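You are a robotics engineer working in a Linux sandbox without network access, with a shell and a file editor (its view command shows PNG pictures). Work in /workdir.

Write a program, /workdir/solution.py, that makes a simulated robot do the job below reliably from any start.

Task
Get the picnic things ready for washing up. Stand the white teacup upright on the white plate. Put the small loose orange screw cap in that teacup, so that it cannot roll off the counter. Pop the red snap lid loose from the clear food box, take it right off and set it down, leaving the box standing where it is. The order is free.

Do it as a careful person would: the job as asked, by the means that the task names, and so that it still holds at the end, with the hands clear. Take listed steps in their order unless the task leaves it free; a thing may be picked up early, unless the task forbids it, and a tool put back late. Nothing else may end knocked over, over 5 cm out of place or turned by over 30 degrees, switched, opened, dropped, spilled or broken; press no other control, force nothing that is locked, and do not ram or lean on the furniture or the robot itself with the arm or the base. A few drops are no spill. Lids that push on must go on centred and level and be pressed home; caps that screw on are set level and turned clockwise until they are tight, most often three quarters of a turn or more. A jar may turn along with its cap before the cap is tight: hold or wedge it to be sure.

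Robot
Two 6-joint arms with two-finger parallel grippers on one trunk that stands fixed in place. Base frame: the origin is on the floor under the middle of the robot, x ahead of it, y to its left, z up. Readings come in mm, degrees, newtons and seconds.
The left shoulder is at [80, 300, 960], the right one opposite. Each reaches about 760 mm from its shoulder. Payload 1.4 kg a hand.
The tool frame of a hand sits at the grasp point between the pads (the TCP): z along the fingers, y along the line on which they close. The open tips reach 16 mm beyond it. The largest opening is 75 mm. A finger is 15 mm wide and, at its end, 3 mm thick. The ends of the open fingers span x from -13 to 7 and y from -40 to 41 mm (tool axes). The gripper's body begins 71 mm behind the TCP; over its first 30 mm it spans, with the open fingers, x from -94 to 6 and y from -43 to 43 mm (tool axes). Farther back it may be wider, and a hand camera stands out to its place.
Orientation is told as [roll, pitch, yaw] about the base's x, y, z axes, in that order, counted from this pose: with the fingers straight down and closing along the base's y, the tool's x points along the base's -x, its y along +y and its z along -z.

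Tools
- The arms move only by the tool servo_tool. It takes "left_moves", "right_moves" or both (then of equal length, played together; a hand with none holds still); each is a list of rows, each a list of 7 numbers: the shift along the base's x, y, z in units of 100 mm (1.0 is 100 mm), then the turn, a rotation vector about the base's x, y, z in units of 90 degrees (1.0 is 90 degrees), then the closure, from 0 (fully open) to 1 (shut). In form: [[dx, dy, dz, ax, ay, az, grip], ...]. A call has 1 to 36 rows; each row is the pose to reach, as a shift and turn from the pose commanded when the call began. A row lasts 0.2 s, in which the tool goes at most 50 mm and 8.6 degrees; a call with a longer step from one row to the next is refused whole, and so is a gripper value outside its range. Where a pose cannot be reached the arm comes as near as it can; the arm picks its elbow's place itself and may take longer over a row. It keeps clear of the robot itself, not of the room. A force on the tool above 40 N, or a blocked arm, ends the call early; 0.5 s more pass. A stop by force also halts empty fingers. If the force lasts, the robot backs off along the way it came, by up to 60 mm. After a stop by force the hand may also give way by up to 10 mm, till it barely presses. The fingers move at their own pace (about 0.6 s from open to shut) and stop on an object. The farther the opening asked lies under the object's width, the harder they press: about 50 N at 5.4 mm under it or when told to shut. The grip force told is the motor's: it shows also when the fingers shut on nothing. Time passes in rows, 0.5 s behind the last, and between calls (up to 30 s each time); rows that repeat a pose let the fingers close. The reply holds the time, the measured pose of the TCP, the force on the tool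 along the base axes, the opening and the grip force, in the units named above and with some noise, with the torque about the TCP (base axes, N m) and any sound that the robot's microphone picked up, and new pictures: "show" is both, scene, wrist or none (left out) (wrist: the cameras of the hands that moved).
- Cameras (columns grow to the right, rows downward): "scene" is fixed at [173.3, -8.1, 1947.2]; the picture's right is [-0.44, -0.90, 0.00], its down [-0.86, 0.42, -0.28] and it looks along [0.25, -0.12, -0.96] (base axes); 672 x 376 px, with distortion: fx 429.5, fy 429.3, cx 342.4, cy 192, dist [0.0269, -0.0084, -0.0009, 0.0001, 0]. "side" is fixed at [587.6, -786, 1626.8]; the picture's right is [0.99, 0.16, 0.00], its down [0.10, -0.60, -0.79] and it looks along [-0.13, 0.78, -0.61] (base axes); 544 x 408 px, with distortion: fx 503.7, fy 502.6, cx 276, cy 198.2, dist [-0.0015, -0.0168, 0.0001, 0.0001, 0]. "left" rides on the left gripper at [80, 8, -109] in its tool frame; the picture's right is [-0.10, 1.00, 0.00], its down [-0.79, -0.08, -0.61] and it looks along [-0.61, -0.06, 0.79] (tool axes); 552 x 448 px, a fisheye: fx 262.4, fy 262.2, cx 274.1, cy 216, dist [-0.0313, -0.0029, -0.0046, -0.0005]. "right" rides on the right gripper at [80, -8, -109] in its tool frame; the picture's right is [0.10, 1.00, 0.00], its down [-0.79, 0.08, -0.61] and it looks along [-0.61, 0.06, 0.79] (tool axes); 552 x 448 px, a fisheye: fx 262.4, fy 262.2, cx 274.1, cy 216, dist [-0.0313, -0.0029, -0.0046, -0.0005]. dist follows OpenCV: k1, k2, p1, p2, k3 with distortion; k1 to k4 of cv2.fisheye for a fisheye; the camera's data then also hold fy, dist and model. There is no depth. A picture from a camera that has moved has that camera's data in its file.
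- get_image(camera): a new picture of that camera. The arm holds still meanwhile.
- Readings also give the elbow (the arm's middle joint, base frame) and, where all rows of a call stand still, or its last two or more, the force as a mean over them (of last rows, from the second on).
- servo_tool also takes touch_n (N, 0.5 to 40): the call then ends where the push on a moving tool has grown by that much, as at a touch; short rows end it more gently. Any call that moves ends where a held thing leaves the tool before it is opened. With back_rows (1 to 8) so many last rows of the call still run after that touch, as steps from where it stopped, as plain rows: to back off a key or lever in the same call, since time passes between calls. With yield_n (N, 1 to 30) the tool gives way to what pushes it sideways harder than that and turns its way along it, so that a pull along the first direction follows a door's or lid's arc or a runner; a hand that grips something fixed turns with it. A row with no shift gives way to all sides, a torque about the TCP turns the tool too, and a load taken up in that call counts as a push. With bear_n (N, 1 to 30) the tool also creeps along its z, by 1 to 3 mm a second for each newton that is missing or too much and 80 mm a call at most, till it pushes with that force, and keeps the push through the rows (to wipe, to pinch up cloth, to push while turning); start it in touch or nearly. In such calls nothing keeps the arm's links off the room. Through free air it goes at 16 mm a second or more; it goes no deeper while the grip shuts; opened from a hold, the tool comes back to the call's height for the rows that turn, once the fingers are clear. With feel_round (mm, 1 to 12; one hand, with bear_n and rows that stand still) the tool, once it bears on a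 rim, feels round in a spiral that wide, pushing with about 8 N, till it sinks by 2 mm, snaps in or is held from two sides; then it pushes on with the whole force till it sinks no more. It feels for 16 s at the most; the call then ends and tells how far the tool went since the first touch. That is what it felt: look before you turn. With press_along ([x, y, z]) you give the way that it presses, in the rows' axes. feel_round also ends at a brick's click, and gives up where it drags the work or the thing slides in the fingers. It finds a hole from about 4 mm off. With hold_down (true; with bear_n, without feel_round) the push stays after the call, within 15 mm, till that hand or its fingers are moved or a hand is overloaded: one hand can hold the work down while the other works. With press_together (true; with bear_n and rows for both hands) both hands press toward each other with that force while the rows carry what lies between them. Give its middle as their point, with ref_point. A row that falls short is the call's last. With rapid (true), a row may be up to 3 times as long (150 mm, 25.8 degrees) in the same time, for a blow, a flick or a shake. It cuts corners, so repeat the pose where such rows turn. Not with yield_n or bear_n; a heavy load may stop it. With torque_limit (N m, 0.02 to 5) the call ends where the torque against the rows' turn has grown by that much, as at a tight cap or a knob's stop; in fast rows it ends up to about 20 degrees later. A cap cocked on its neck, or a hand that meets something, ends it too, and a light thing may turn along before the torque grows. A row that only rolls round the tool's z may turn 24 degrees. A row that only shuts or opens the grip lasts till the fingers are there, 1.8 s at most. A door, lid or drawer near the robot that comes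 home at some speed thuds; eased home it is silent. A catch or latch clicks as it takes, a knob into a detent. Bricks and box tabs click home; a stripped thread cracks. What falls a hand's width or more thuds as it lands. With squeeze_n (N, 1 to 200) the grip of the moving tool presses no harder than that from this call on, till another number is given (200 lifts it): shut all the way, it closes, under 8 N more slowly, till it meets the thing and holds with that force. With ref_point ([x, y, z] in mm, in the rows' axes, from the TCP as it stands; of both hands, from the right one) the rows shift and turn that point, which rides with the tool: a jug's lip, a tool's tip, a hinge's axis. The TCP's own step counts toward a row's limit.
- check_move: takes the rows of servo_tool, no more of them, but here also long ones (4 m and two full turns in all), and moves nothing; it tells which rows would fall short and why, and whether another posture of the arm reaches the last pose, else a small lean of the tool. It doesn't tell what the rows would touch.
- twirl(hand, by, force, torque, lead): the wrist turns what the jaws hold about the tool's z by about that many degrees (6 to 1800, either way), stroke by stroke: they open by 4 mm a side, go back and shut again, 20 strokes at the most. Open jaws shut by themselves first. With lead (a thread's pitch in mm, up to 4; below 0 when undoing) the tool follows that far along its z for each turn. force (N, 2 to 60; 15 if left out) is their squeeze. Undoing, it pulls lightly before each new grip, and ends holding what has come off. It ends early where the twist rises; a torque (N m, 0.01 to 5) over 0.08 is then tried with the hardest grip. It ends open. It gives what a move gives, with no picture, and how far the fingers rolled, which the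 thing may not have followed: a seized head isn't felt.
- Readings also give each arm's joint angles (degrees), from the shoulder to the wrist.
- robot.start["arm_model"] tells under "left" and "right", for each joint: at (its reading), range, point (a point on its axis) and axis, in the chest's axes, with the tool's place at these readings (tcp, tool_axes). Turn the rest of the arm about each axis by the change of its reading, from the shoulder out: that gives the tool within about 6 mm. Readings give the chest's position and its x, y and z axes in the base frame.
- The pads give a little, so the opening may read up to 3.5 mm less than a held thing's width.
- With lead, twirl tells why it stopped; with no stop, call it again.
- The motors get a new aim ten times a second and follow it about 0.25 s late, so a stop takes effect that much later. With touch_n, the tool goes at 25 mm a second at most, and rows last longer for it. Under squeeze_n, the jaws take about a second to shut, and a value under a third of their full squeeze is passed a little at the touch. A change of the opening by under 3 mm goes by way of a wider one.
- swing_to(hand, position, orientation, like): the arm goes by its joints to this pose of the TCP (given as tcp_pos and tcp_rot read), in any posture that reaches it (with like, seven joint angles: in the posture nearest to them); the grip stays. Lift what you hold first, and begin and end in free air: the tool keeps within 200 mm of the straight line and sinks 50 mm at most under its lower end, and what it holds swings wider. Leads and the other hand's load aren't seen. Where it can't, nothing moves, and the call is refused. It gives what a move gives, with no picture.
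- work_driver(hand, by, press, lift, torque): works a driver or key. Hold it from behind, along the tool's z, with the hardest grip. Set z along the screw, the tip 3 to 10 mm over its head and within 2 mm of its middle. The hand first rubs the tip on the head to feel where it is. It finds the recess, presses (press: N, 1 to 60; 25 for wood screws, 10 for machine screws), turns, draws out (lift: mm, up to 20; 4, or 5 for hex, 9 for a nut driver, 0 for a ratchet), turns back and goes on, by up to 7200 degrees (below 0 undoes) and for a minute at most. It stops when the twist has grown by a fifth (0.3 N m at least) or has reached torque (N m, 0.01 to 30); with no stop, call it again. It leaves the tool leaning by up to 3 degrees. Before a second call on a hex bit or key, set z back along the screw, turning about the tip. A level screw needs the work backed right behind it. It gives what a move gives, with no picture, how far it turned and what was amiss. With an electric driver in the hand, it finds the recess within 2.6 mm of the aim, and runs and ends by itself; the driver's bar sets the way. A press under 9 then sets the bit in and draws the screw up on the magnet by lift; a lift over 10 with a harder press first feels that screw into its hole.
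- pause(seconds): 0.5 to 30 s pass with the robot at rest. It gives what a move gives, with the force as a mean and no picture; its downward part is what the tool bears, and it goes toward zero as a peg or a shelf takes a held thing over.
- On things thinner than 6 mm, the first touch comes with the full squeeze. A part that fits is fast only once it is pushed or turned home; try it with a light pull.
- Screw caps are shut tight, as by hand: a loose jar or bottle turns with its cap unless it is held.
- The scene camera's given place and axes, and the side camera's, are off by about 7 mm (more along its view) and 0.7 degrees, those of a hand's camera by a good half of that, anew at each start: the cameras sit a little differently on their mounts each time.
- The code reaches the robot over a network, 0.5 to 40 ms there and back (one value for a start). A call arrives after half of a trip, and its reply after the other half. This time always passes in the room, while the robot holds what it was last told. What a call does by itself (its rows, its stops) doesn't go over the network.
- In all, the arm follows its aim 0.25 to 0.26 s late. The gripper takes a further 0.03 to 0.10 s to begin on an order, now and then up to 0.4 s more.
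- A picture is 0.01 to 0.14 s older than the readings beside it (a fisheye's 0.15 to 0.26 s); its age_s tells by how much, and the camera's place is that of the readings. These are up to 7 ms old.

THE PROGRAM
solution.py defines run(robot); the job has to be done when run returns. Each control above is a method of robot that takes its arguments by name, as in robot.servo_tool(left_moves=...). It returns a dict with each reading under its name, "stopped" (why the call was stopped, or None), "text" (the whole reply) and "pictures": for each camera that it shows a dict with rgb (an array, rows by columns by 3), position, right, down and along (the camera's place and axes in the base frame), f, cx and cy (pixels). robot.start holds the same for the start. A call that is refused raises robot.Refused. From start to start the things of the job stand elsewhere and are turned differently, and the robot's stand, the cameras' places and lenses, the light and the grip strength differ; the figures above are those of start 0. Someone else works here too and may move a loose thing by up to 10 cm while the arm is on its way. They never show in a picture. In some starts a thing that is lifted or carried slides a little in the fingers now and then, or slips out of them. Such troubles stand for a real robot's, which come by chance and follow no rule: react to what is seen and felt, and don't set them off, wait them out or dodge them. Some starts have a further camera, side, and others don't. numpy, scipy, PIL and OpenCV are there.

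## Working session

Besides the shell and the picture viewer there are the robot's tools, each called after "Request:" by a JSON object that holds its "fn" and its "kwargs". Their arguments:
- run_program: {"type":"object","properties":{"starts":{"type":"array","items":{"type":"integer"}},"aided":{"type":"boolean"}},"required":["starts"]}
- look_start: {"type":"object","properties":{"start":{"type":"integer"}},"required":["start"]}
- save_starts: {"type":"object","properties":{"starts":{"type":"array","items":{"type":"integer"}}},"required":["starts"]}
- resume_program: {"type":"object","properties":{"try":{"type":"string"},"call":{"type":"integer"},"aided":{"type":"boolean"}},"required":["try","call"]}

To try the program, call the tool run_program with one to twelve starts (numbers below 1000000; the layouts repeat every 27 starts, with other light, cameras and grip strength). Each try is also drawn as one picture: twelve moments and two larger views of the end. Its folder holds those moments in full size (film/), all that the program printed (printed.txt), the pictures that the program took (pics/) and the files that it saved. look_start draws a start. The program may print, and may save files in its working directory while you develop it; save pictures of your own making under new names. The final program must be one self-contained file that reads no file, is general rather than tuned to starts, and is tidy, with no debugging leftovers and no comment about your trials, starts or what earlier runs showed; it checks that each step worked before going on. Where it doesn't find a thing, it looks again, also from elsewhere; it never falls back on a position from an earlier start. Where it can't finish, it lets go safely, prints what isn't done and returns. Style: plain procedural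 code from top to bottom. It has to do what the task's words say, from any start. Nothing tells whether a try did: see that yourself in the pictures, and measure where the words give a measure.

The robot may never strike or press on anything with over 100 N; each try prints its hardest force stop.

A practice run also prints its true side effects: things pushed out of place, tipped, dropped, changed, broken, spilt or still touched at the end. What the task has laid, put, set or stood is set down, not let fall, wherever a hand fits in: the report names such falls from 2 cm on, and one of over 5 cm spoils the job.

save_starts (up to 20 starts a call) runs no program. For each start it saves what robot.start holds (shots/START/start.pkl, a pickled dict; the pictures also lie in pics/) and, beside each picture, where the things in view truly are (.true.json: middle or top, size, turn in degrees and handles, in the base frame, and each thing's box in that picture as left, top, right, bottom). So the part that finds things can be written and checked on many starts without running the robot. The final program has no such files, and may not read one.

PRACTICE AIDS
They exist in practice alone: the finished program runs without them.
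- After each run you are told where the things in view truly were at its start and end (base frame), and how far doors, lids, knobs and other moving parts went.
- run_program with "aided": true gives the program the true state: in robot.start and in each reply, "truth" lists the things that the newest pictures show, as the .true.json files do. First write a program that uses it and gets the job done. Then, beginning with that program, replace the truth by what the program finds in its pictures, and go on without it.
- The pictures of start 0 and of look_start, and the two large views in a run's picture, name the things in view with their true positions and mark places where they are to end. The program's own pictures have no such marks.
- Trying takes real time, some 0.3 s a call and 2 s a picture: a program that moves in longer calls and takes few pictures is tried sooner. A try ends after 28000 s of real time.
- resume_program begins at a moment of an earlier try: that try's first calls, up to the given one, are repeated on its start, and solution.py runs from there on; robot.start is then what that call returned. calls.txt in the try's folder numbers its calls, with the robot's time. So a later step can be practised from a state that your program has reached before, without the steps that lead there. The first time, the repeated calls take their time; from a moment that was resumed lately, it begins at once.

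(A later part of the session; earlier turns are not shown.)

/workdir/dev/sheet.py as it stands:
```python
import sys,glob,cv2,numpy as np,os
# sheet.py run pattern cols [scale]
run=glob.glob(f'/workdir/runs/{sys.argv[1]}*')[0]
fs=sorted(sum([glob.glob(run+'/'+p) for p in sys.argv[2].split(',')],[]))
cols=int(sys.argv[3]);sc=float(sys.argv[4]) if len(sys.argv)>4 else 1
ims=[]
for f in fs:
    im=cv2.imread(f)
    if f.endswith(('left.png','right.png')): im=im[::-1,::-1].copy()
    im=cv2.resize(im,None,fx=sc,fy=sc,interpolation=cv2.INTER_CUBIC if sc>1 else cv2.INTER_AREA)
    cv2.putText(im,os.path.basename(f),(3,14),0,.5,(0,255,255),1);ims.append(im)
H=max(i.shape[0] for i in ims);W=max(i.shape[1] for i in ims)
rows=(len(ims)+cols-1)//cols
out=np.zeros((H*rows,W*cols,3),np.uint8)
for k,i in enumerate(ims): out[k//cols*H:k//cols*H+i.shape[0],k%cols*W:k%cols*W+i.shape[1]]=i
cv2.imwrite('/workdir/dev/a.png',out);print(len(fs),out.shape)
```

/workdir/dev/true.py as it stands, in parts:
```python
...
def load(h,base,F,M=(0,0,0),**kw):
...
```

View /workdir/dev/a.png

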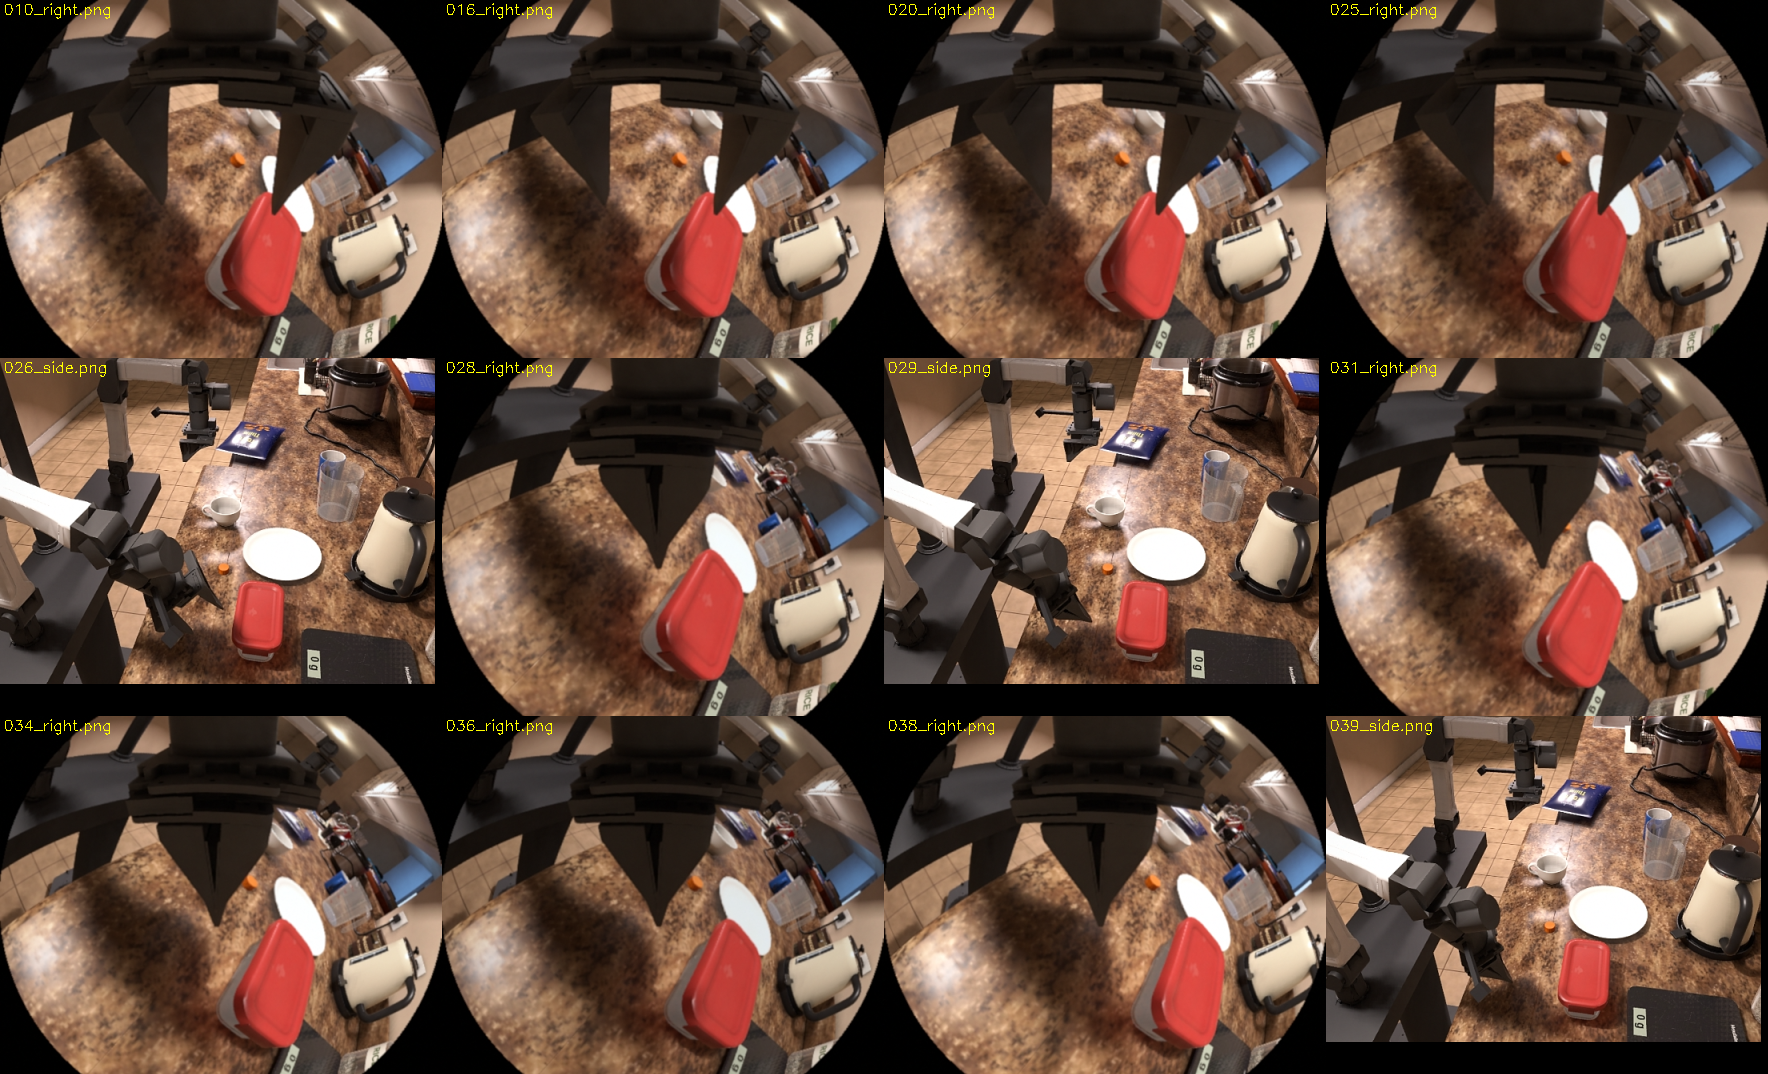

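```bash
cd /workdir; ls; ls dev runs; cat dev/kin.py dev/cam.py dev/reg.py dev/base.py
```

```text
dev
pics
runs
shots
solution.py
start0
dev:
V.npy
a.png
base.py
cam.py
cams.pkl
e1.py
e2.py
e3.py
e4.py
e5.py
err.pkl
fitlid.py
kin.py
m0.png
m1.png
m2.png
mk.sh
reg.py
sheet.py
show.sh
summ.py
t1.py
t2.py
t3.py
t4.py
t5.py
t6.py
t7.py
t8.py
t9.py
true.py

runs:
003_start16
004_start0
005_start0
006_start1
006_start12
006_start4
007_start0
008_start0
009_start0
import numpy as np
from scipy.spatial.transform import Rotation as Rot
from scipy.optimize import least_squares
DOWN=np.diag([-1.,1.,-1.])
def rot_of(rpy): return Rot.from_euler('xyz',rpy,degrees=True).as_matrix()@DOWN
def rpy_of(R): return Rot.from_matrix(R@DOWN).as_euler('xyz',degrees=True)
def rv(axis,deg):
    a=np.asarray(axis,float); return Rot.from_rotvec(a/np.linalg.norm(a)*np.radians(deg)).as_matrix()
CH=np.array([0,0,960.])
def fk(m,q,full=False):
    R=np.eye(3);t=np.zeros(3);pts=[];axs=[]
    for i in range(7):
        a=np.array(m['axis'][i]);p=np.array(m['point'][i])
        pts.append(R@p+t+CH);axs.append(R@a)
        if i==2: continue
        r=rv(a,q[i]-m['at'][i])
        t=t+R@(p-r@p);R=R@r
    P=R@np.array(m['tcp'])+t+CH; T=R@np.array(m['tool_axes']).T
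    return (P,T,np.array(pts),np.array(axs)) if full else (P,T)
def ik(m,P,T,q0=None):
    q=np.array(m['at'] if q0 is None else q0,float);lo,hi=np.array(m['range']).T
    for it in range(60):
        p,t,pts,axs=fk(m,q,True)
        e=np.r_[P-p,200*Rot.from_matrix(T@t.T).as_rotvec()]
        if np.linalg.norm(e)<.2:break
        J=np.vstack([np.cross(axs,p-pts).T,200*axs.T])
        for k in range(2):
            d=np.degrees(J.T@np.linalg.solve(J@J.T+100*np.eye(6),e))
            blk=((q<=lo)&(d<0))|((q>=hi)&(d>0))
            J[:,blk]=0
        d*=min(1,20/np.abs(d).max())
        q=np.clip(q+d,lo,hi)
    return q,np.linalg.norm(e)
def pose(az,tilt,roll=0):
    return rv([0,0,1],az)@rv([0,1,0],-tilt)@rv([0,0,1],roll)@DOWN
import numpy as np, cv2
def axes(c): return np.array([c['right'],c['down'],c['along']],float)
def project(c,P):
    P=np.asarray(P,float);v=(P-np.array(c['position']))@axes(c).T
    k=c.get('dist',[0]*5)
    if c.get('model')=='fisheye':
        r=np.hypot(v[...,0],v[...,1])+1e-9;t=np.arctan2(r,v[...,2])
        s=t*(1+k[0]*t**2+k[1]*t**4+k[2]*t**6+k[3]*t**8)/r
        x,y=v[...,0]*s,v[...,1]*s
    else:
        a,b=v[...,0]/v[...,2],v[...,1]/v[...,2];r2=a*a+b*b
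        s=1+k[0]*r2+k[1]*r2**2+k[4]*r2**3
        x=a*s+2*k[2]*a*b+k[3]*(r2+2*a*a);y=b*s+k[2]*(r2+2*b*b)+2*k[3]*a*b
    return np.stack([c['cx']+c['f']*x,c['cy']+c.get('fy',c['f'])*y],-1)
def rays(c,px):
    px=np.asarray(px,float).reshape(-1,1,2)
    K=np.array([[c['f'],0,c['cx']],[0,c.get('fy',c['f']),c['cy']],[0,0,1]])
    if c.get('model')=='fisheye':
        x=(px[:,0]-K[:2,2])/np.diag(K)[:2];d=np.linalg.norm(x,axis=1)+1e-9;t=d.copy();k=c['dist']
        for i in range(12): t=d/(1+k[0]*t**2+k[1]*t**4+k[2]*t**6+k[3]*t**8)
        v=np.c_[x/d[:,None]*np.sin(t)[:,None],np.cos(t)]
    else:
        x=cv2.undistortPoints(px,K,np.array(c['dist'],float))[:,0];v=np.c_[x,np.ones(len(x))];v/=np.linalg.norm(v,axis=1)[:,None]
    return v@axes(c)
def on_plane(c,px,z):
    v=rays(c,px);return np.array(c['position'])+v*((z-c['position'][2])/v[:,2])[:,None]
COUNTER=914.
CELL=2.
MAP_X=np.arange(300,900,CELL);MAP_Y=np.arange(-760,560,CELL)
def grain(gray,valid):
    """Band-passed log brightness: the counter's pattern without light and shade."""
    w=valid.astype(np.float32);g=np.log(gray+8)*w
    fine=cv2.GaussianBlur(g,(0,0),.7)/(cv2.GaussianBlur(w,(0,0),.7)+1e-4)
    broad=cv2.GaussianBlur(g,(0,0),4)/(cv2.GaussianBlur(w,(0,0),4)+1e-4)
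    return np.clip(fine-broad,-.5,.5)*w
def top_view(c,z,xs,ys,img=None):
    X,Y=np.meshgrid(xs,ys,indexing='ij')
    m=project(c,np.dstack([X,Y,np.full_like(X,z)])).astype(np.float32)
    img=c['rgb'] if img is None else img
    h,w=img.shape[:2]
    ok=(m[...,0]>1)&(m[...,0]<w-2)&(m[...,1]>1)&(m[...,1]<h-2)
    if c.get('model')=='fisheye': ok&=np.hypot(m[...,0]-c['cx'],m[...,1]-c['cy'])<262
    return cv2.remap(img,m[...,0],m[...,1],cv2.INTER_LINEAR),ok
def gray_of(c): return c['rgb'].astype(np.float32).mean(2)
def counter_map(c):
    g,ok=top_view(c,COUNTER,MAP_X,MAP_Y,gray_of(c))
    return grain(g,ok)
def moved(c,d):
    """The camera turned about itself by d[:3] (radians) and shifted by d[3:]."""
    A=axes(c)@Rot.from_rotvec(d[:3]).as_matrix().T
    return {**c,'position':np.array(c['position'])+d[3:],'right':A[0],'down':A[1],'along':A[2]}
def matches(ref,c,search,half=11):
    C=c['position'];span=min(330,3.5*(C[2]-COUNTER)+60)
    ix=np.nonzero(abs(MAP_X-C[0])<span)[0];iy=np.nonzero(abs(MAP_Y-C[1])<span)[0]
    if len(ix)<30 or len(iy)<30: return np.zeros((0,3)),np.zeros((0,2)),np.zeros(0)
    xs=np.repeat(MAP_X[ix],2)+np.tile([-CELL/4,CELL/4],len(ix));ys=np.repeat(MAP_Y[iy],2)+np.tile([-CELL/4,CELL/4],len(iy))
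    g,ok=top_view(c,COUNTER,xs,ys,gray_of(c))
    g=cv2.resize(cv2.GaussianBlur(g,(0,0),1.5),(len(iy),len(ix)),interpolation=cv2.INTER_AREA);ok=ok[::2,::2]&ok[1::2,1::2]
    g=grain(g,ok);P=[];Q=[];S=[]
    for i in range(half,len(ix)-half,half):
        for j in range(half,len(iy)-half,half):
            if ok[i-half:i+half+1,j-half:j+half+1].mean()<.9: continue
            t=g[i-half:i+half+1,j-half:j+half+1]
            I,J=ix[i],iy[j];a0,b0=max(0,I-half-search),max(0,J-half-search)
            win=ref[a0:I+half+search+1,b0:J+half+search+1]
            if t.std()<.02: continue
            s=cv2.matchTemplate(win,t,cv2.TM_CCOEFF_NORMED)
            a,b=np.unravel_index(s.argmax(),s.shape)
            if s[a,b]<.5 or a in(0,s.shape[0]-1) or b in(0,s.shape[1]-1): continue
            da=.5*(s[a-1,b]-s[a+1,b])/(s[a-1,b]-2*s[a,b]+s[a+1,b]-1e-9);db=.5*(s[a,b-1]-s[a,b+1])/(s[a,b-1]-2*s[a,b]+s[a,b+1]-1e-9)
            P.append([MAP_X[0]+CELL*(a0+half+a+da),MAP_Y[0]+CELL*(b0+half+b+db),COUNTER]);Q.append([MAP_X[I],MAP_Y[J],COUNTER]);S.append(s[a,b])
    return np.array(P).reshape(-1,3),np.array(Q).reshape(-1,3),np.array(S)
def register(ref,c,verbose=False):
    good=0
    for search,tol in((22,5),(8,3),(4,1.5),(3,1.2)):
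        P,Q,S=matches(ref,c,search)
        if len(P)<8: return c,0
        H,inl=cv2.findHomography(Q[:,:2]-c['position'][:2],P[:,:2]-c['position'][:2],cv2.RANSAC,tol,maxIters=3000)
        if H is None or inl.sum()<8: return c,0
        keep=inl[:,0]>0;P,V=P[keep],Q[keep]-c['position']
        def miss(d):
            C=c['position']+d[3:];v=V@Rot.from_rotvec(d[:3]).as_matrix().T
            return np.r_[(C+v*((COUNTER-C[2])/v[:,2])[:,None]-P)[:,:2].ravel(),d[:3]*5,d[3:]*.02]
        f=least_squares(miss,np.zeros(6),loss='soft_l1',x_scale=[.01]*3+[1]*3)
        c=moved(c,f.x);e=np.linalg.norm(f.fun[:-6].reshape(-1,2),axis=1);good=int((e<1.5).sum())
        if verbose:print('   ',len(keep),keep.sum(),good,np.median(e).round(2),np.degrees(f.x[:3]).round(2),f.x[3:].round(1))
    return c,good
import pickle, time
import cv2
G={}
LOG=open('log.txt','w',buffering=1)
def log(*a): print(*a,file=LOG)
def note(r):
    G['r']={**G.get('r',{}),**r}
    G.setdefault('log',[]).append({k:v for k,v in r.items() if k not in('pictures',)})
    return r
def init(robot):
    G['robot']=robot; note(robot.start)
    G['grip']={h:max(0.,min(1.,1-robot.start[h+'_opening']/75)) if robot.start[h+'_finger_force']<3 else 1. for h in('left','right')}
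    G['n']=0
def now(h):
    r=G['r']; return np.array(r[h+'_tcp_pos']),rot_of(r[h+'_tcp_rot'])
def say(h,tag=''):
    r=G['r']
    log(f"{tag:12s} t={r['t']:.1f} {h[0]} p={r[h+'_tcp_pos']} r={r[h+'_tcp_rot']} F={r[h+'_contact_force']} T={r[h+'_wrist_torque']} o={r[h+'_opening']} f={r[h+'_finger_force']} stop={r['stopped']}")
    ex=[l for l in r['text'].split('\n') if not l.startswith(('left_','right_','t:','chest','left joints allow','right joints allow'))]
    if ex: log('      ',' | '.join(ex)[:500])
def rel(h,dp,dr=(0,0,0),grip=None,step=30,turn=7,hold=0,tag='rel',**kw):
    dp=np.array(dp,float);dr=np.array(dr,float)
    if grip is not None:G['grip'][h]=grip
    n=max(1,int(np.ceil(max(np.linalg.norm(dp)/step,np.linalg.norm(dr)/turn))))
    n=min(n,36-hold)
    rows=[[*map(float,dp*min(i,n)/n/100),*map(float,dr*min(i,n)/n/90),float(G['grip'][h])] for i in range(1,n+1+hold)]
    r=note(G['robot'].servo_tool(**{h+'_moves':rows},**kw));say(h,tag);return r
def go(h,P,R=None,fix=1,tag='go',**kw):
    for k in range(1+fix):
        p,t=now(h)
        dr=np.zeros(3) if R is None else np.degrees(Rot.from_matrix(R@t.T).as_rotvec())
        if k and np.linalg.norm(P-p)<1.5 and np.linalg.norm(dr)<1:break
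        r=rel(h,np.array(P)-p,dr,tag=tag,**kw)
        if r['stopped']:break
    return r
def pic(c,tag=''):
    r=note(G['robot'].get_image(camera=c));p=r['pictures'][c]
    G['n']+=1
    pickle.dump(G['r'],open(f"pic_{G['n']:02d}_{c}_{tag}.pkl",'wb'))
    return p
def truth(name):
    for r in G['log'][::-1]:
        for t in r.get('truth',[]) or []:
            if t['name']==name:return t
```

```bash
cd /workdir; cat dev/true.py dev/e5.py dev/mk.sh dev/show.sh
```

```text
from scipy.optimize import minimize
from scipy.ndimage import map_coordinates
FINGER=np.array([[8.3,23.2,-62.7],[8.3,22.1,-54.7],[8.3,6.8,-17.7],[8.3,3.2,-0.7],[8.3,1.9,9.9],[6.8,0,13.1],[-1.2,0,13.8],[-14.4,0,2.3],[-25.5,0,-14.7],[-39.4,0,-35.7]])
def toolcam(r,h):
    c=r['pictures'][h];P,T=np.array(r[h+'_tcp_pos']),rot_of(r[h+'_tcp_rot']);A=axes(c)@T
    return {**c,'position':(c['position']-P)@T,'right':A[0],'down':A[1],'along':A[2]}
def mount(r,h):
    c=toolcam(r,h);op=r[h+'_opening'];pts=[];tan=[]
    for s in(1,-1):
        W=(FINGER+[0,op/2,0])*[1,s,1]
        for a,b in zip(W[:-1],W[1:]):
            pts.append(a+(np.arange(8)+.5)[:,None]/8*(b-a));tan.append(np.tile((b-a)*.01*s,(8,1)))
    P,Tn=np.vstack(pts),np.vstack(tan)
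    l=np.log(cv2.GaussianBlur(c['rgb'].astype(np.float32),(0,0),.6)+20);m=l.mean(2,keepdims=True);img=(l-m)*3+m
    t=project(c,P+Tn)-project(c,P);L=np.linalg.norm(t,axis=1,keepdims=True);n=t[:,::-1]*[1,-1]/L;w=np.sqrt(L.reshape(-1,8).mean(1))
    def score(D):
        a=project(c,P+D[:,None]);v=[cv2.remap(img,(a+k*n).astype(np.float32),None,cv2.INTER_LINEAR) for k in(.8,-.8)]
        g=(v[0]-v[1]).reshape(len(D),-1,8,3).mean(2)
        return (np.sqrt(np.linalg.norm(g,axis=2)+.02)*w).sum(1)
    d=np.zeros(3)
    for span,n1,n2 in((10,21,7),(1.5,7,9),(.4,5,7)):
        g=np.linspace(-span,span,n1);D=d+np.stack(np.meshgrid(g,g,np.linspace(-1.5*span,1.5*span,n2)),-1).reshape(-1,3)@axes(c)
        d=D[score(D).argmax()]
    return c['position']-d,axes(c)
def begin(robot):
    init(robot);st=robot.start;G['ref']=counter_map(st['pictures']['scene']);G['mount']={};G['err']={}
    for h in('left','right'):
        G['mount'][h]=mount(st,h);G['err'][h]=(np.zeros(3),np.eye(3));fix_pose(h,st['pictures'][h])
def read(h):
    r=G['r']; return np.array(r[h+'_tcp_pos']),rot_of(r[h+'_tcp_rot'])
def now(h):
    p,t=read(h);dp,dR=G['err'][h];return p+dp,dR@t
def fix_pose(h,c):
    p,t=now(h);m,A=G['mount'][h];B=A@t.T
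    c={**c,'position':p+t@m,'right':B[0],'down':B[1],'along':B[2]}
    c2,n=register(G['ref'],c)
    if n>=15:
        T=axes(c2).T@np.linalg.inv(A.T);T=Rot.from_matrix(T).as_matrix();P=c2['position']-T@m;p0,t0=read(h);G['err'][h]=(P-p0,T@t0.T);c=c2
    log('   look',h,n,'true',now(h)[0].round(1),rpy_of(now(h)[1]).round(1),'moved',(now(h)[0]-p).round(1));c['n']=n
    return c
def look(h,tag=''):
    c=fix_pose(h,pic(h,tag));pickle.dump(c,open(f"cam_{G['n']:02d}_{h}.pkl",'wb'));return c
def go(h,P,R=None,fix=1,tag='go',tol=1.2,**kw):
    P=np.array(P,float)
    for k in range(1+fix):
        p,t=now(h)
        dr=np.zeros(3) if R is None else np.degrees(Rot.from_matrix(R@t.T).as_rotvec())
        if k and np.linalg.norm(P-p)<tol and np.linalg.norm(dr)<1.5:break
        g=.7 if k else 1
        r=rel(h,(P-p)*g,dr*g,tag=tag,**kw)
        if r['stopped']:break
    log('      at',now(h)[0].round(1),'want',P.round(1))
    return r
def red_mask(c):
    f=cv2.GaussianBlur(c['rgb'].astype(np.float32),(0,0),.7);R,Gr,B=f[...,0],f[...,1],f[...,2]
    return (R-Gr>.40*R+4)&(Gr-B<.22*(R-Gr))
def lid_pts(x,y,yaw,a=84,b=48,r=28,z0=965,z1=982,e=5):
    t=np.radians(np.arange(0,91,10.));o=[]
    for z,k in((z0,0),(z1-e,0),(z1-.3*e,.3*e),(z1,e)):
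        for sx,sy in((1,1),(1,-1),(-1,-1),(-1,1)):
            o.append(np.c_[sx*(a-r+(r-k)*np.cos(t)),sy*(b-r+(r-k)*np.sin(t)),0*t+z])
    return np.vstack(o)@rv([0,0,1],yaw).T+[x,y,0]
def hull_dist(c,V,pts):
    C=c['position'];z=pts.mean(0)-C;Dd=np.linalg.norm(z);z=z/Dd;x=np.cross(z,[0.1,0.9,.3]);x/=np.linalg.norm(x);B=np.array([x,np.cross(z,x)]).T
    p=(pts-C)@B/((pts-C)@z)[:,None]*Dd;q=V@B/(V@z)[:,None]*Dd
    H=p[cv2.convexHull(p.astype(np.float32),returnPoints=False)[:,0]];E=np.roll(H,-1,0)-H;N=E[:,::-1]*[1,-1]/np.linalg.norm(E,axis=1,keepdims=True)
    return (q@N.T-(N*H).sum(1)).max(1)
def find_lid(c,p0=None):
    m=cv2.morphologyEx(red_mask(c).astype(np.uint8),cv2.MORPH_OPEN,np.ones((3,3)))
    k=max(cv2.findContours(m,0,cv2.CHAIN_APPROX_NONE)[0],key=cv2.contourArea)[:,0]
    if p0 is None:p0=[*on_plane(c,k,978).mean(0)[:2],90]
    V=rays(c,k);res=lambda p:hull_dist(c,V,lid_pts(*p))+.3
    f=least_squares(res,p0,loss='soft_l1');f=least_squares(res,f.x,loss='cauchy',f_scale=.7)
    log('   lid',f.x.round(1),np.median(abs(f.fun)).round(2));return f.x
def tl():
    o=[]
    for n in('lid','food box'):
        t=truth(n)
        if t:o.append(f"{n} {t['centre']} yaw {t['yaw']} tilt {t.get('tilt')}")
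    log('   TRUTH',*o)
def strain(h,P,R,d,n,step,stop=None,tag='strain',**kw):
    d=np.array(d,float)
    for i in range(n):
        p,t=now(h);e=P-p;e-=d*(e@d)
        r=rel(h,.7*e+d*step,.8*np.degrees(Rot.from_matrix(R@t.T).as_rotvec()),step=4,tag=tag,**kw)
        log('      at',now(h)[0].round(1),r[h+'_joint angles'])
        if r['stopped'] or (stop and -np.dot(r[h+'_contact_force'],d)>stop):break
KP=np.array([80,80,1,80,10,10,10.])
def cmd_of(h):
    if h not in G.setdefault('cmd',{}):G['cmd'][h]=read(h)
    return G['cmd'][h]
_rel=rel
def rel(h,dp,dr=(0,0,0),**kw):
    P,R=cmd_of(h);r=_rel(h,dp,dr,**kw)
    G['cmd'][h]=read(h) if r['stopped'] else (P+np.array(dp,float),Rot.from_rotvec(np.radians(np.array(dr,float))).as_matrix()@R)
    return r
def command(h,P,R,**kw):
    p,t=cmd_of(h);return rel(h,P-p,np.degrees(Rot.from_matrix(R@t.T).as_rotvec()),**kw)
def relax(h,**kw): return command(h,*read(h),tag='relax',**kw)
def model(h): return G['robot'].start['arm_model'][h] if 'arm_model' in G['robot'].start else G['am'][h]
def load(h,base,F,M=(0,0,0),**kw):
    P,R=base;m=model(h);q,e=ik(m,P,R,G['r'][h+'_joint angles']);p,t,pts,axs=fk(m,q,True)
    tau=np.cross(axs,p-pts)@np.array(F,float)/1000+axs@np.array(M,float)
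    q2=q+np.degrees(tau/KP);p2,t2=fk(m,q2)
    log('   load',np.round(F,1),np.round(M,2),'dq',(q2-q).round(1),'dp',(p2-p).round())
    r=command(h,P+p2-p,t2@t.T@R,tag='load',**kw)
    log('      off',(read(h)[0]-P).round(1),np.degrees(Rot.from_matrix(read(h)[1]@R.T).as_rotvec()).round(1),'dq',(np.array(r[h+'_joint angles'])-q).round(1))
    return r
def run(robot):
    begin(robot);h='right'
    L=find_lid(robot.start['pictures']['scene'])
    go(h,[330,-330,1070],pose(0,20),fix=0)
    go(h,[430,L[1],1060],pose(0,40),fix=0);L=find_lid(look(h),L)
    az=74;R=pose(az,40,180);a=np.array([np.cos(np.radians(az)),np.sin(np.radians(az)),0]);c=np.array([a[1],-a[0],0]);O=np.array([L[0],L[1],0])
    go(h,[480,L[1]-100,1040],pose(25,40,100),fix=0)
    go(h,O-130*a+12*c+[0,0,1000],R,fix=0);L=find_lid(look(h),L)
    go(h,O-110*a+12*c+[0,0,945],R);L=find_lid(look(h),L);O=np.array([L[0],L[1],0])
    go(h,O-90*a+12*c+[0,0,931],R,fix=3);look(h)
    go(h,O-75*a+12*c+[0,0,931],R,fix=2,step=5);look(h)
    go(h,O-58*a+12*c+[0,0,931],R,fix=2,step=5);look(h);tl();pic('side')
    rel(h,[0,0,0],grip=1,hold=5,tag='shut');look(h);tl();pic('side')
    base=read(h)
    for N in (3,6,9,12):
        F=np.array([0,0,-N]);load(h,base,F,np.cross([0,.115,0],F),step=5,turn=2);look(h);tl()
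    pic('side')
cd /workdir; cat dev/kin.py dev/cam.py dev/reg.py dev/base.py dev/true.py dev/$1.py > solution.py
cd /workdir; R=$(ls -d runs/*|tail -1); echo $R; grep -v '^go\|want\|stops so far: .$' $R/log.txt | cut -c1-220 | sed 's/stop=None//' | tail -${4:-100}; python3 dev/sheet.py $(basename $R) "$1" $2 $3
```

```bash
cd /workdir; python3 -c "
import pickle,json,numpy as np
s=pickle.load(open('shots/0/start.pkl','rb'))
for h in('left','right'):
    for k,v in s['arm_model'][h].items(): print(h,k,v)
print([k for k in s])
print(s['text'][:3000])
"; ls shots/0 shots/0/pics; python3 -c "
import json,glob
for f in glob.glob('/workdir/shots/0/**/*scene*.true.json',recursive=True):
    for t in json.load(open(f)): print(t)
"; cat dev/sheet.py dev/t9.py
```

```text
left at [0.05, 4.87, 0.0, 87.73, 87.47, 90.31, -0.24]
left range [[-148.0, 173.0], [-88.0, 118.0], [0.0, 0.0], [2.0, 175.0], [-88.0, 88.0], [2.0, 178.0], [-118.0, 118.0]]
left point [[60.0, 300.0, -40.9], [80.0, 300.0, 0.0], [80.0, 300.0, 0.0], [102.4, 299.9, 263.0], [349.9, 299.7, 311.9], [389.3, 299.7, 237.9], [349.7, 299.9, 202.6]]
left axis [[0.0, 0.0, -1.0], [0.0009, 1.0, 0.0], [0.0, 0.0, 0.0], [0.0009, 1.0, 0.0], [0.0009, 1.0, 0.0], [1.0, -0.0009, -0.0011], [0.0011, -0.0054, 1.0]]
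left slides [False, False, False, False, False, False, False]
left tcp [305.6, 300.9, 71.6]
left tool_axes [[-1.0, 0.0051, 0.0011], [0.0051, 1.0, 0.0054], [-0.0011, 0.0054, -1.0]]
right at [-36.24, 1.3, 0.0, 90.67, 86.45, 89.72, -36.0]
right range [[-148.0, 173.0], [-88.0, 118.0], [0.0, 0.0], [2.0, 175.0], [-88.0, 88.0], [2.0, 178.0], [-118.0, 118.0]]
right point [[60.0, -300.0, -40.9], [76.1, -311.8, 0.0], [76.1, -311.8, 0.0], [81.0, -315.3, 263.9], [280.1, -461.3, 315.5], [313.6, -485.9, 242.6], [282.6, -462.9, 206.2]]
right axis [[0.0, 0.0, 1.0], [0.5911, 0.8066, 0.0], [0.0, 0.0, 0.0], [0.5911, 0.8066, 0.0], [0.5911, 0.8066, 0.0], [-0.8063, 0.5909, -0.0276], [0.0252, -0.0123, -0.9996]]
right slides [False, False, False, False, False, False, False]
right tcp [242.0, -464.4, 74.2]
right tool_axes [[-0.9997, 0.0039, -0.0252], [0.0042, 0.9999, -0.0122], [0.0252, -0.0123, -0.9996]]
['stopped', 'text', 't', 'left_tcp_pos', 'left_tcp_rot', 'left_contact_force', 'left_wrist_torque', 'left_opening', 'left_finger_force', 'left_joint angles', 'left_elbow', 'right_tcp_pos', 'right_tcp_rot', 'right_contact_force', 'right_wrist_torque', 'right_opening', 'right_finger_force', 'right_joint angles', 'right_elbow', 'chest position', 'chest axes', 'pictures', 'arm_model']
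t: 0.0
left_tcp_pos: [305.6, 300.8, 1031.6]
left_tcp_rot: [0.3, 0.1, -0.3]
left_contact_force: [-0.6, 0.0, 0.1]
left_wrist_torque: [0.02, -0.02, 0.01]
left_opening: 74.9
left_finger_force: 0.0
left_joint angles: [0.1, 4.9, 0.0, 87.7, 87.5, 90.3, -0.2]
left_elbow: [103.1, 299.1, 1226.2]
right_tcp_pos: [242.0, -464.4, 1034.1]
right_tcp_rot: [-0.7, -1.4, -0.2]
right_contact_force: [-0.5, -0.4, 1.4]
right_wrist_torque: [-0.01, 0.0, 0.03]
right_opening: 75.1
right_finger_force: 0.1
right_joint angles: [-36.2, 1.3, 0.0, 90.7, 86.4, 89.7, -36.0]
right_elbow: [81.4, -316.9, 1224.9]
chest position: [-0.2, 0.0, 959.9]
chest axes: [[1.0, 0.0, 0.0], [0.0, 1.0, 0.0], [0.0, 0.0, 1.0]]
shots/0:
pics
start.pkl

shots/0/pics:
000_left.json
000_left.png
000_left.true.json
000_right.json
000_right.png
000_right.true.json
000_scene.json
000_scene.png
000_scene.true.json
000_side.json
000_side.png
000_side.true.json
time_s
things
import sys,glob,cv2,numpy as np,os
# sheet.py run pattern cols [scale]
run=glob.glob(f'/workdir/runs/{sys.argv[1]}*')[0]
fs=sorted(sum([glob.glob(run+'/'+p) for p in sys.argv[2].split(',')],[]))
cols=int(sys.argv[3]);sc=float(sys.argv[4]) if len(sys.argv)>4 else 1
ims=[]
for f in fs:
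    im=cv2.imread(f)
    if f.endswith(('left.png','right.png')): im=im[::-1,::-1].copy()
    im=cv2.resize(im,None,fx=sc,fy=sc,interpolation=cv2.INTER_CUBIC if sc>1 else cv2.INTER_AREA)
    cv2.putText(im,os.path.basename(f),(3,14),0,.5,(0,255,255),1);ims.append(im)
H=max(i.shape[0] for i in ims);W=max(i.shape[1] for i in ims)
rows=(len(ims)+cols-1)//cols
out=np.zeros((H*rows,W*cols,3),np.uint8)
for k,i in enumerate(ims): out[k//cols*H:k//cols*H+i.shape[0],k%cols*W:k%cols*W+i.shape[1]]=i
cv2.imwrite('/workdir/dev/a.png',out);print(len(fs),out.shape)
exec(open('/workdir/dev/kin.py').read());exec(open('/workdir/dev/cam.py').read())
import pickle
D=pickle.load(open('/workdir/dev/cams.pkl','rb'))
def persp(c,tgt,W,H,sc):
    C=np.array(c['position']);z=np.array(tgt)-C;Dd=np.linalg.norm(z);z/=Dd;x=np.cross(z,[0,0,1]);x/=np.linalg.norm(x);y=np.cross(z,x)
    u,v=np.meshgrid(np.arange(W)-W//2,np.arange(H)-H//2);F=Dd*sc
    m=project(c,C+u[...,None]*x+v[...,None]*y+F*z).astype(np.float32)
    im=cv2.remap(c['rgb'][:,:,::-1].copy(),m[...,0],m[...,1],cv2.INTER_CUBIC)
    def pp(p):
        d=np.array(p)-C;return np.stack([W//2+F*(d@x)/(d@z),H//2+F*(d@y)/(d@z)],-1)
    return im,pp
if __name__=='__main__':
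  ims=[]
  for s,t in((1,[490,280,945]),(4,[530,211,945])):
    for h,c,o in [x for x in D[s][1] if x[0]=='left'][:]:
        im,_=persp(c,t,320,240,2.2);cv2.putText(im,str(len(ims)),(3,14),0,.5,(0,255,255),1);ims.append(im)
  cv2.imwrite('/workdir/dev/a.png',np.vstack([np.hstack(ims[i*6:i*6+6]) for i in range(6)]))
```

View /workdir/start0/pics/000_side.png

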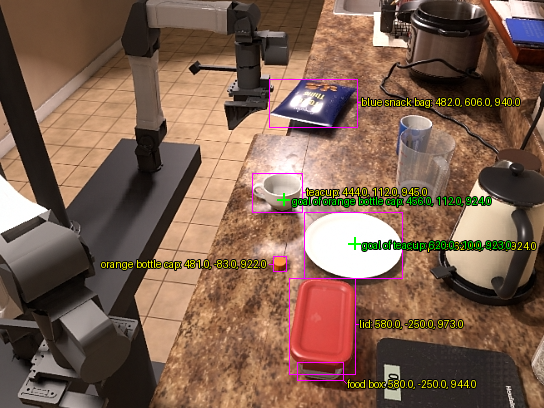

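```bash
cd /workdir; python3 -c "
import json,glob
for t in json.load(open('shots/0/pics/000_side.true.json'))['things']: print(t)
"; cat runs/009_start0/log.txt | cut -c1-250 | head -40; ls runs/009_start0
```

```text
{'name': 'teacup', 'centre': [444.0, 112.0, 945.0], 'size': [112.0, 86.0, 62.0], 'yaw': -178.0, 'tilt': 0, 'foot_top_z': [914.0, 976.0], 'handles': [[392.0, 110.0, 954.0]], 'box': [252, 173, 302, 212]}
{'name': 'side plate', 'centre': [620.0, -10.0, 924.0], 'size': [200.0, 197.0, 20.0], 'yaw': -90.0, 'tilt': 0, 'foot_top_z': [914.0, 934.0], 'box': [304, 212, 402, 278]}
{'name': 'orange bottle cap', 'centre': [481.0, -83.0, 922.0], 'size': [27.0, 26.0, 16.0], 'yaw': 51.0, 'tilt': 0, 'foot_top_z': [914.0, 930.0], 'box': [273, 256, 286, 271]}
{'name': 'food box', 'centre': [580.0, -250.0, 944.0], 'size': [162.0, 90.0, 61.0], 'yaw': -90.0, 'tilt': 0, 'foot_top_z': [914.0, 975.0], 'box': [297, 362, 343, 380]}
{'name': 'blue snack bag', 'centre': [482.0, 606.0, 940.0], 'size': [190.0, 52.0, 270.0], 'yaw': 166.0, 'tilt': 90, 'foot_top_z': [914.0, 966.0], 'box': [269, 79, 357, 127]}
{'name': 'lid', 'centre': [580.0, -250.0, 973.0], 'size': [170.0, 98.0, 17.0], 'yaw': -90.0, 'tilt': 0, 'foot_top_z': [965.0, 982.0], 'box': [289, 278, 355, 374]}
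{'name': 'towel drawer', 'centre': [629.0, 399.0, 783.0], 'handles': [[418.0, 400.0, 796.0]], 'moves': 'slides', 'axis': [-1.0, 0.0, 0.0], 'now': -0.0, 'shut_open': [0.0, 450.0]}
   look left 63 true [ 306.9  305.  1031.6] [-2.  -1.4  2.2] moved [1.3 4.2 0. ]
   look right 46 true [ 259.4 -442.8 1026.7] [3.2 1.5 1.2] moved [17.4 21.6 -7.4]
   lid [ 587.9 -238.    91. ] 0.8
go           t=3.1 r p=[312.8, -350.6, 1076.3] r=[-3.3, -22.6, -1.5] F=[2.8, -1.5, 2.9] T=[0.06, 0.08, 0.03] o=75.1 f=0.2 stop=None
      at [ 330.2 -329.  1068.9] want [ 330. -330. 1070.]
go           t=4.6 r p=[410.5, -261.3, 1071.1] r=[-3.9, -43.7, 0.3] F=[2.1, -0.3, 3.2] T=[-0.06, 0.11, 0.02] o=75.1 f=0.0 stop=None
      at [ 427.9 -239.7 1063.7] want [ 430. -238. 1060.]
   look right 190 true [ 421.  -256.7 1055.8] [ -4.4 -39.1   2.3] moved [ -6.9 -17.   -7.9]
   lid [ 588.4 -238.6   90.3] 0.44
go           t=9.1 r p=[465.5, -334.5, 1053.2] r=[-42.2, -2.1, 116.5] F=[-2.7, 1.7, -2.0] T=[-0.03, -0.07, -0.07] o=75.1 f=0.0 stop=None
       right hand out of reach, approached as far as the arm can: row 17 (row 17: joint 6 at its end (1 is at the shoulder); short by 9.0 mm and 9.0 degrees)
      at [ 476.  -329.9 1037.9] want [ 480.  -338.6 1040. ]
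go           t=9.8 r p=[466.9, -334.0, 1053.9] r=[-42.3, -1.9, 116.7] F=[-2.5, 1.2, -0.8] T=[-0.05, -0.02, -0.05] o=75.1 f=0.1 stop=None
       right hand out of reach, approached as far as the arm can: row 1 (row 1: joint 6 at its end (1 is at the shoulder); short by 6.0 mm and 7.0 degrees)
      at [ 477.4 -329.4 1038.6] want [ 564.1 -366.9 1000. ]
   look right 102 true [ 478.5 -318.  1035.4] [-38.6  -4.5 117.8] moved [ 1.  11.4 -3.2]
   lid [ 587.4 -238.4   91.6] 0.71
go           t=11.2 r p=[467.0, -334.0, 1053.7] r=[-42.3, -1.9, 116.7] F=[-0.3, 0.7, -0.3] T=[0.0, -0.03, -0.08] o=75.1 f=0.1 stop=None
       right hand out of reach, approached as far as the arm can: row 1 (row 1: joint 6 at its end (1 is at the shoulder); short by 7.0 mm and 7.0 degrees)
go           t=11.9 r p=[468.3, -333.1, 1054.6] r=[-42.5, -1.6, 117.0] F=[0.6, -1.3, 1.4] T=[-0.01, 0.06, -0.05] o=75.1 f=0.1 stop=None
       right hand out of reach, approached as far as the arm can: row 1 (row 1: joint 6 at its end (1 is at the shoulder); short by 6.0 mm and 6.0 degrees)
      at [ 479.9 -317.1 1036.1] want [ 569.6 -347.6  945. ]
   look right 100 true [ 479.9 -318.2 1035.9] [-38.9  -4.3 117.9] moved [-0.  -1.1 -0.2]
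   lid [ 587.4 -238.4   91.6] 0.69
go           t=13.2 r p=[469.0, -332.4, 1054.9] r=[-42.6, -1.6, 117.0] F=[0.0, -0.5, 1.2] T=[0.07, 0.07, 0.03] o=75.1 f=0.1 stop=None
       right hand out of reach, approached as far as the arm can: row 1 (row 1: joint 6 at its end (1 is at the shoulder); short by 7.0 mm and 7.0 degrees)
go           t=13.9 r p=[468.9, -331.6, 1054.8] r=[-42.6, -1.6, 117.1] F=[-0.7, -0.1, 1.5] T=[0.01, 0.07, 0.02] o=75.1 f=0.0 stop=None
       right hand out of reach, approached as far as the arm can: row 1 (row 1: joint 6 at its end (1 is at the shoulder); short by 7.0 mm and 6.0 degrees)
go           t=14.7 r p=[469.7, -331.6, 1053.4] r=[-42.8, -1.4, 117.3] F=[2.2, -1.7, 1.7] T=[0.03, 0.07, -0.03] o=75.1 f=0.1 stop=None
       right hand out of reach, approached as far as the arm can: row 1 (row 1: joint 6 at its end (1 is at the shoulder); short by 7.0 mm and 6.0 degrees)
go           t=15.4 r p=[470.3, -330.2, 1054.0] r=[-42.9, -1.3, 117.5] F=[3.1, -1.0, 3.0] T=[0.0, 0.12, -0.02] o=75.1 f=0.0 stop=None
       right hand out of reach, approached as far as the arm can: row 1 (row 1: joint 6 at its end (1 is at the shoulder); short by 7.0 mm and 7.0 degrees)
      at [ 481.9 -315.3 1035.3] want [ 574.1 -328.3  931. ]
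   look right 102 true [ 481.7 -315.9 1034.9] [-39.3  -3.9 118.4] moved [-0.2 -0.6 -0.4]
go           t=16.5 r p=[470.9, -328.9, 1051.7] r=[-43.0, -1.1, 117.7] F=[2.8, -2.0, 2.2] T=[0.02, 0.09, -0.02] o=75.1 f=0.1 stop=None
       right hand out of reach, approached as far as the arm can: row 1 (row 1: joint 6 at its end (1 is at the shoulder); short by 4.0 mm and 4.0 degrees)
go           t=17.3 r p=[471.6, -326.6, 1051.9] r=[-43.2, -1.0, 118.0] F=[4.4, -2.2, 2.7] T=[0.03, 0.09, 0.09] o=75.1 f=0.1 stop=None
       right hand out of reach, approached as far as the arm can: row 1 (row 1: joint 6 at its end (1 is at the shoulder); short by 4.0 mm and 4.0 degrees)
go           t=18.0 r p=[472.3, -326.3, 1050.0] r=[-43.3, -0.9, 118.0] F=[1.9, -1.6, 1.9] T=[0.03, 0.06, 0.04] o=75.1 f=0.0 stop=None
       right hand out of reach, approached as far as the arm can: row 1 (row 1: joint 6 at its end (1 is at the shoulder); short by 4.0 mm and 4.0 degrees)
calls.txt
cam_01_right.pkl
cam_02_right.pkl
cam_03_right.pkl
cam_04_right.pkl
cam_05_right.pkl
cam_06_right.pkl
cam_08_right.pkl
cam_10_right.pkl
cam_11_right.pkl
cam_12_right.pkl
cam_13_right.pkl
film
film.png
log.txt
pic_01_right_.pkl
pic_02_right_.pkl
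pic_03_right_.pkl
pic_04_right_.pkl
pic_05_right_.pkl
pic_06_right_.pkl
pic_07_side_.pkl
pic_08_right_.pkl
pic_09_side_.pkl
pic_10_right_.pkl
pic_11_right_.pkl
pic_12_right_.pkl
pic_13_right_.pkl
pic_14_side_.pkl
pics
printed.txt
solution.py
```

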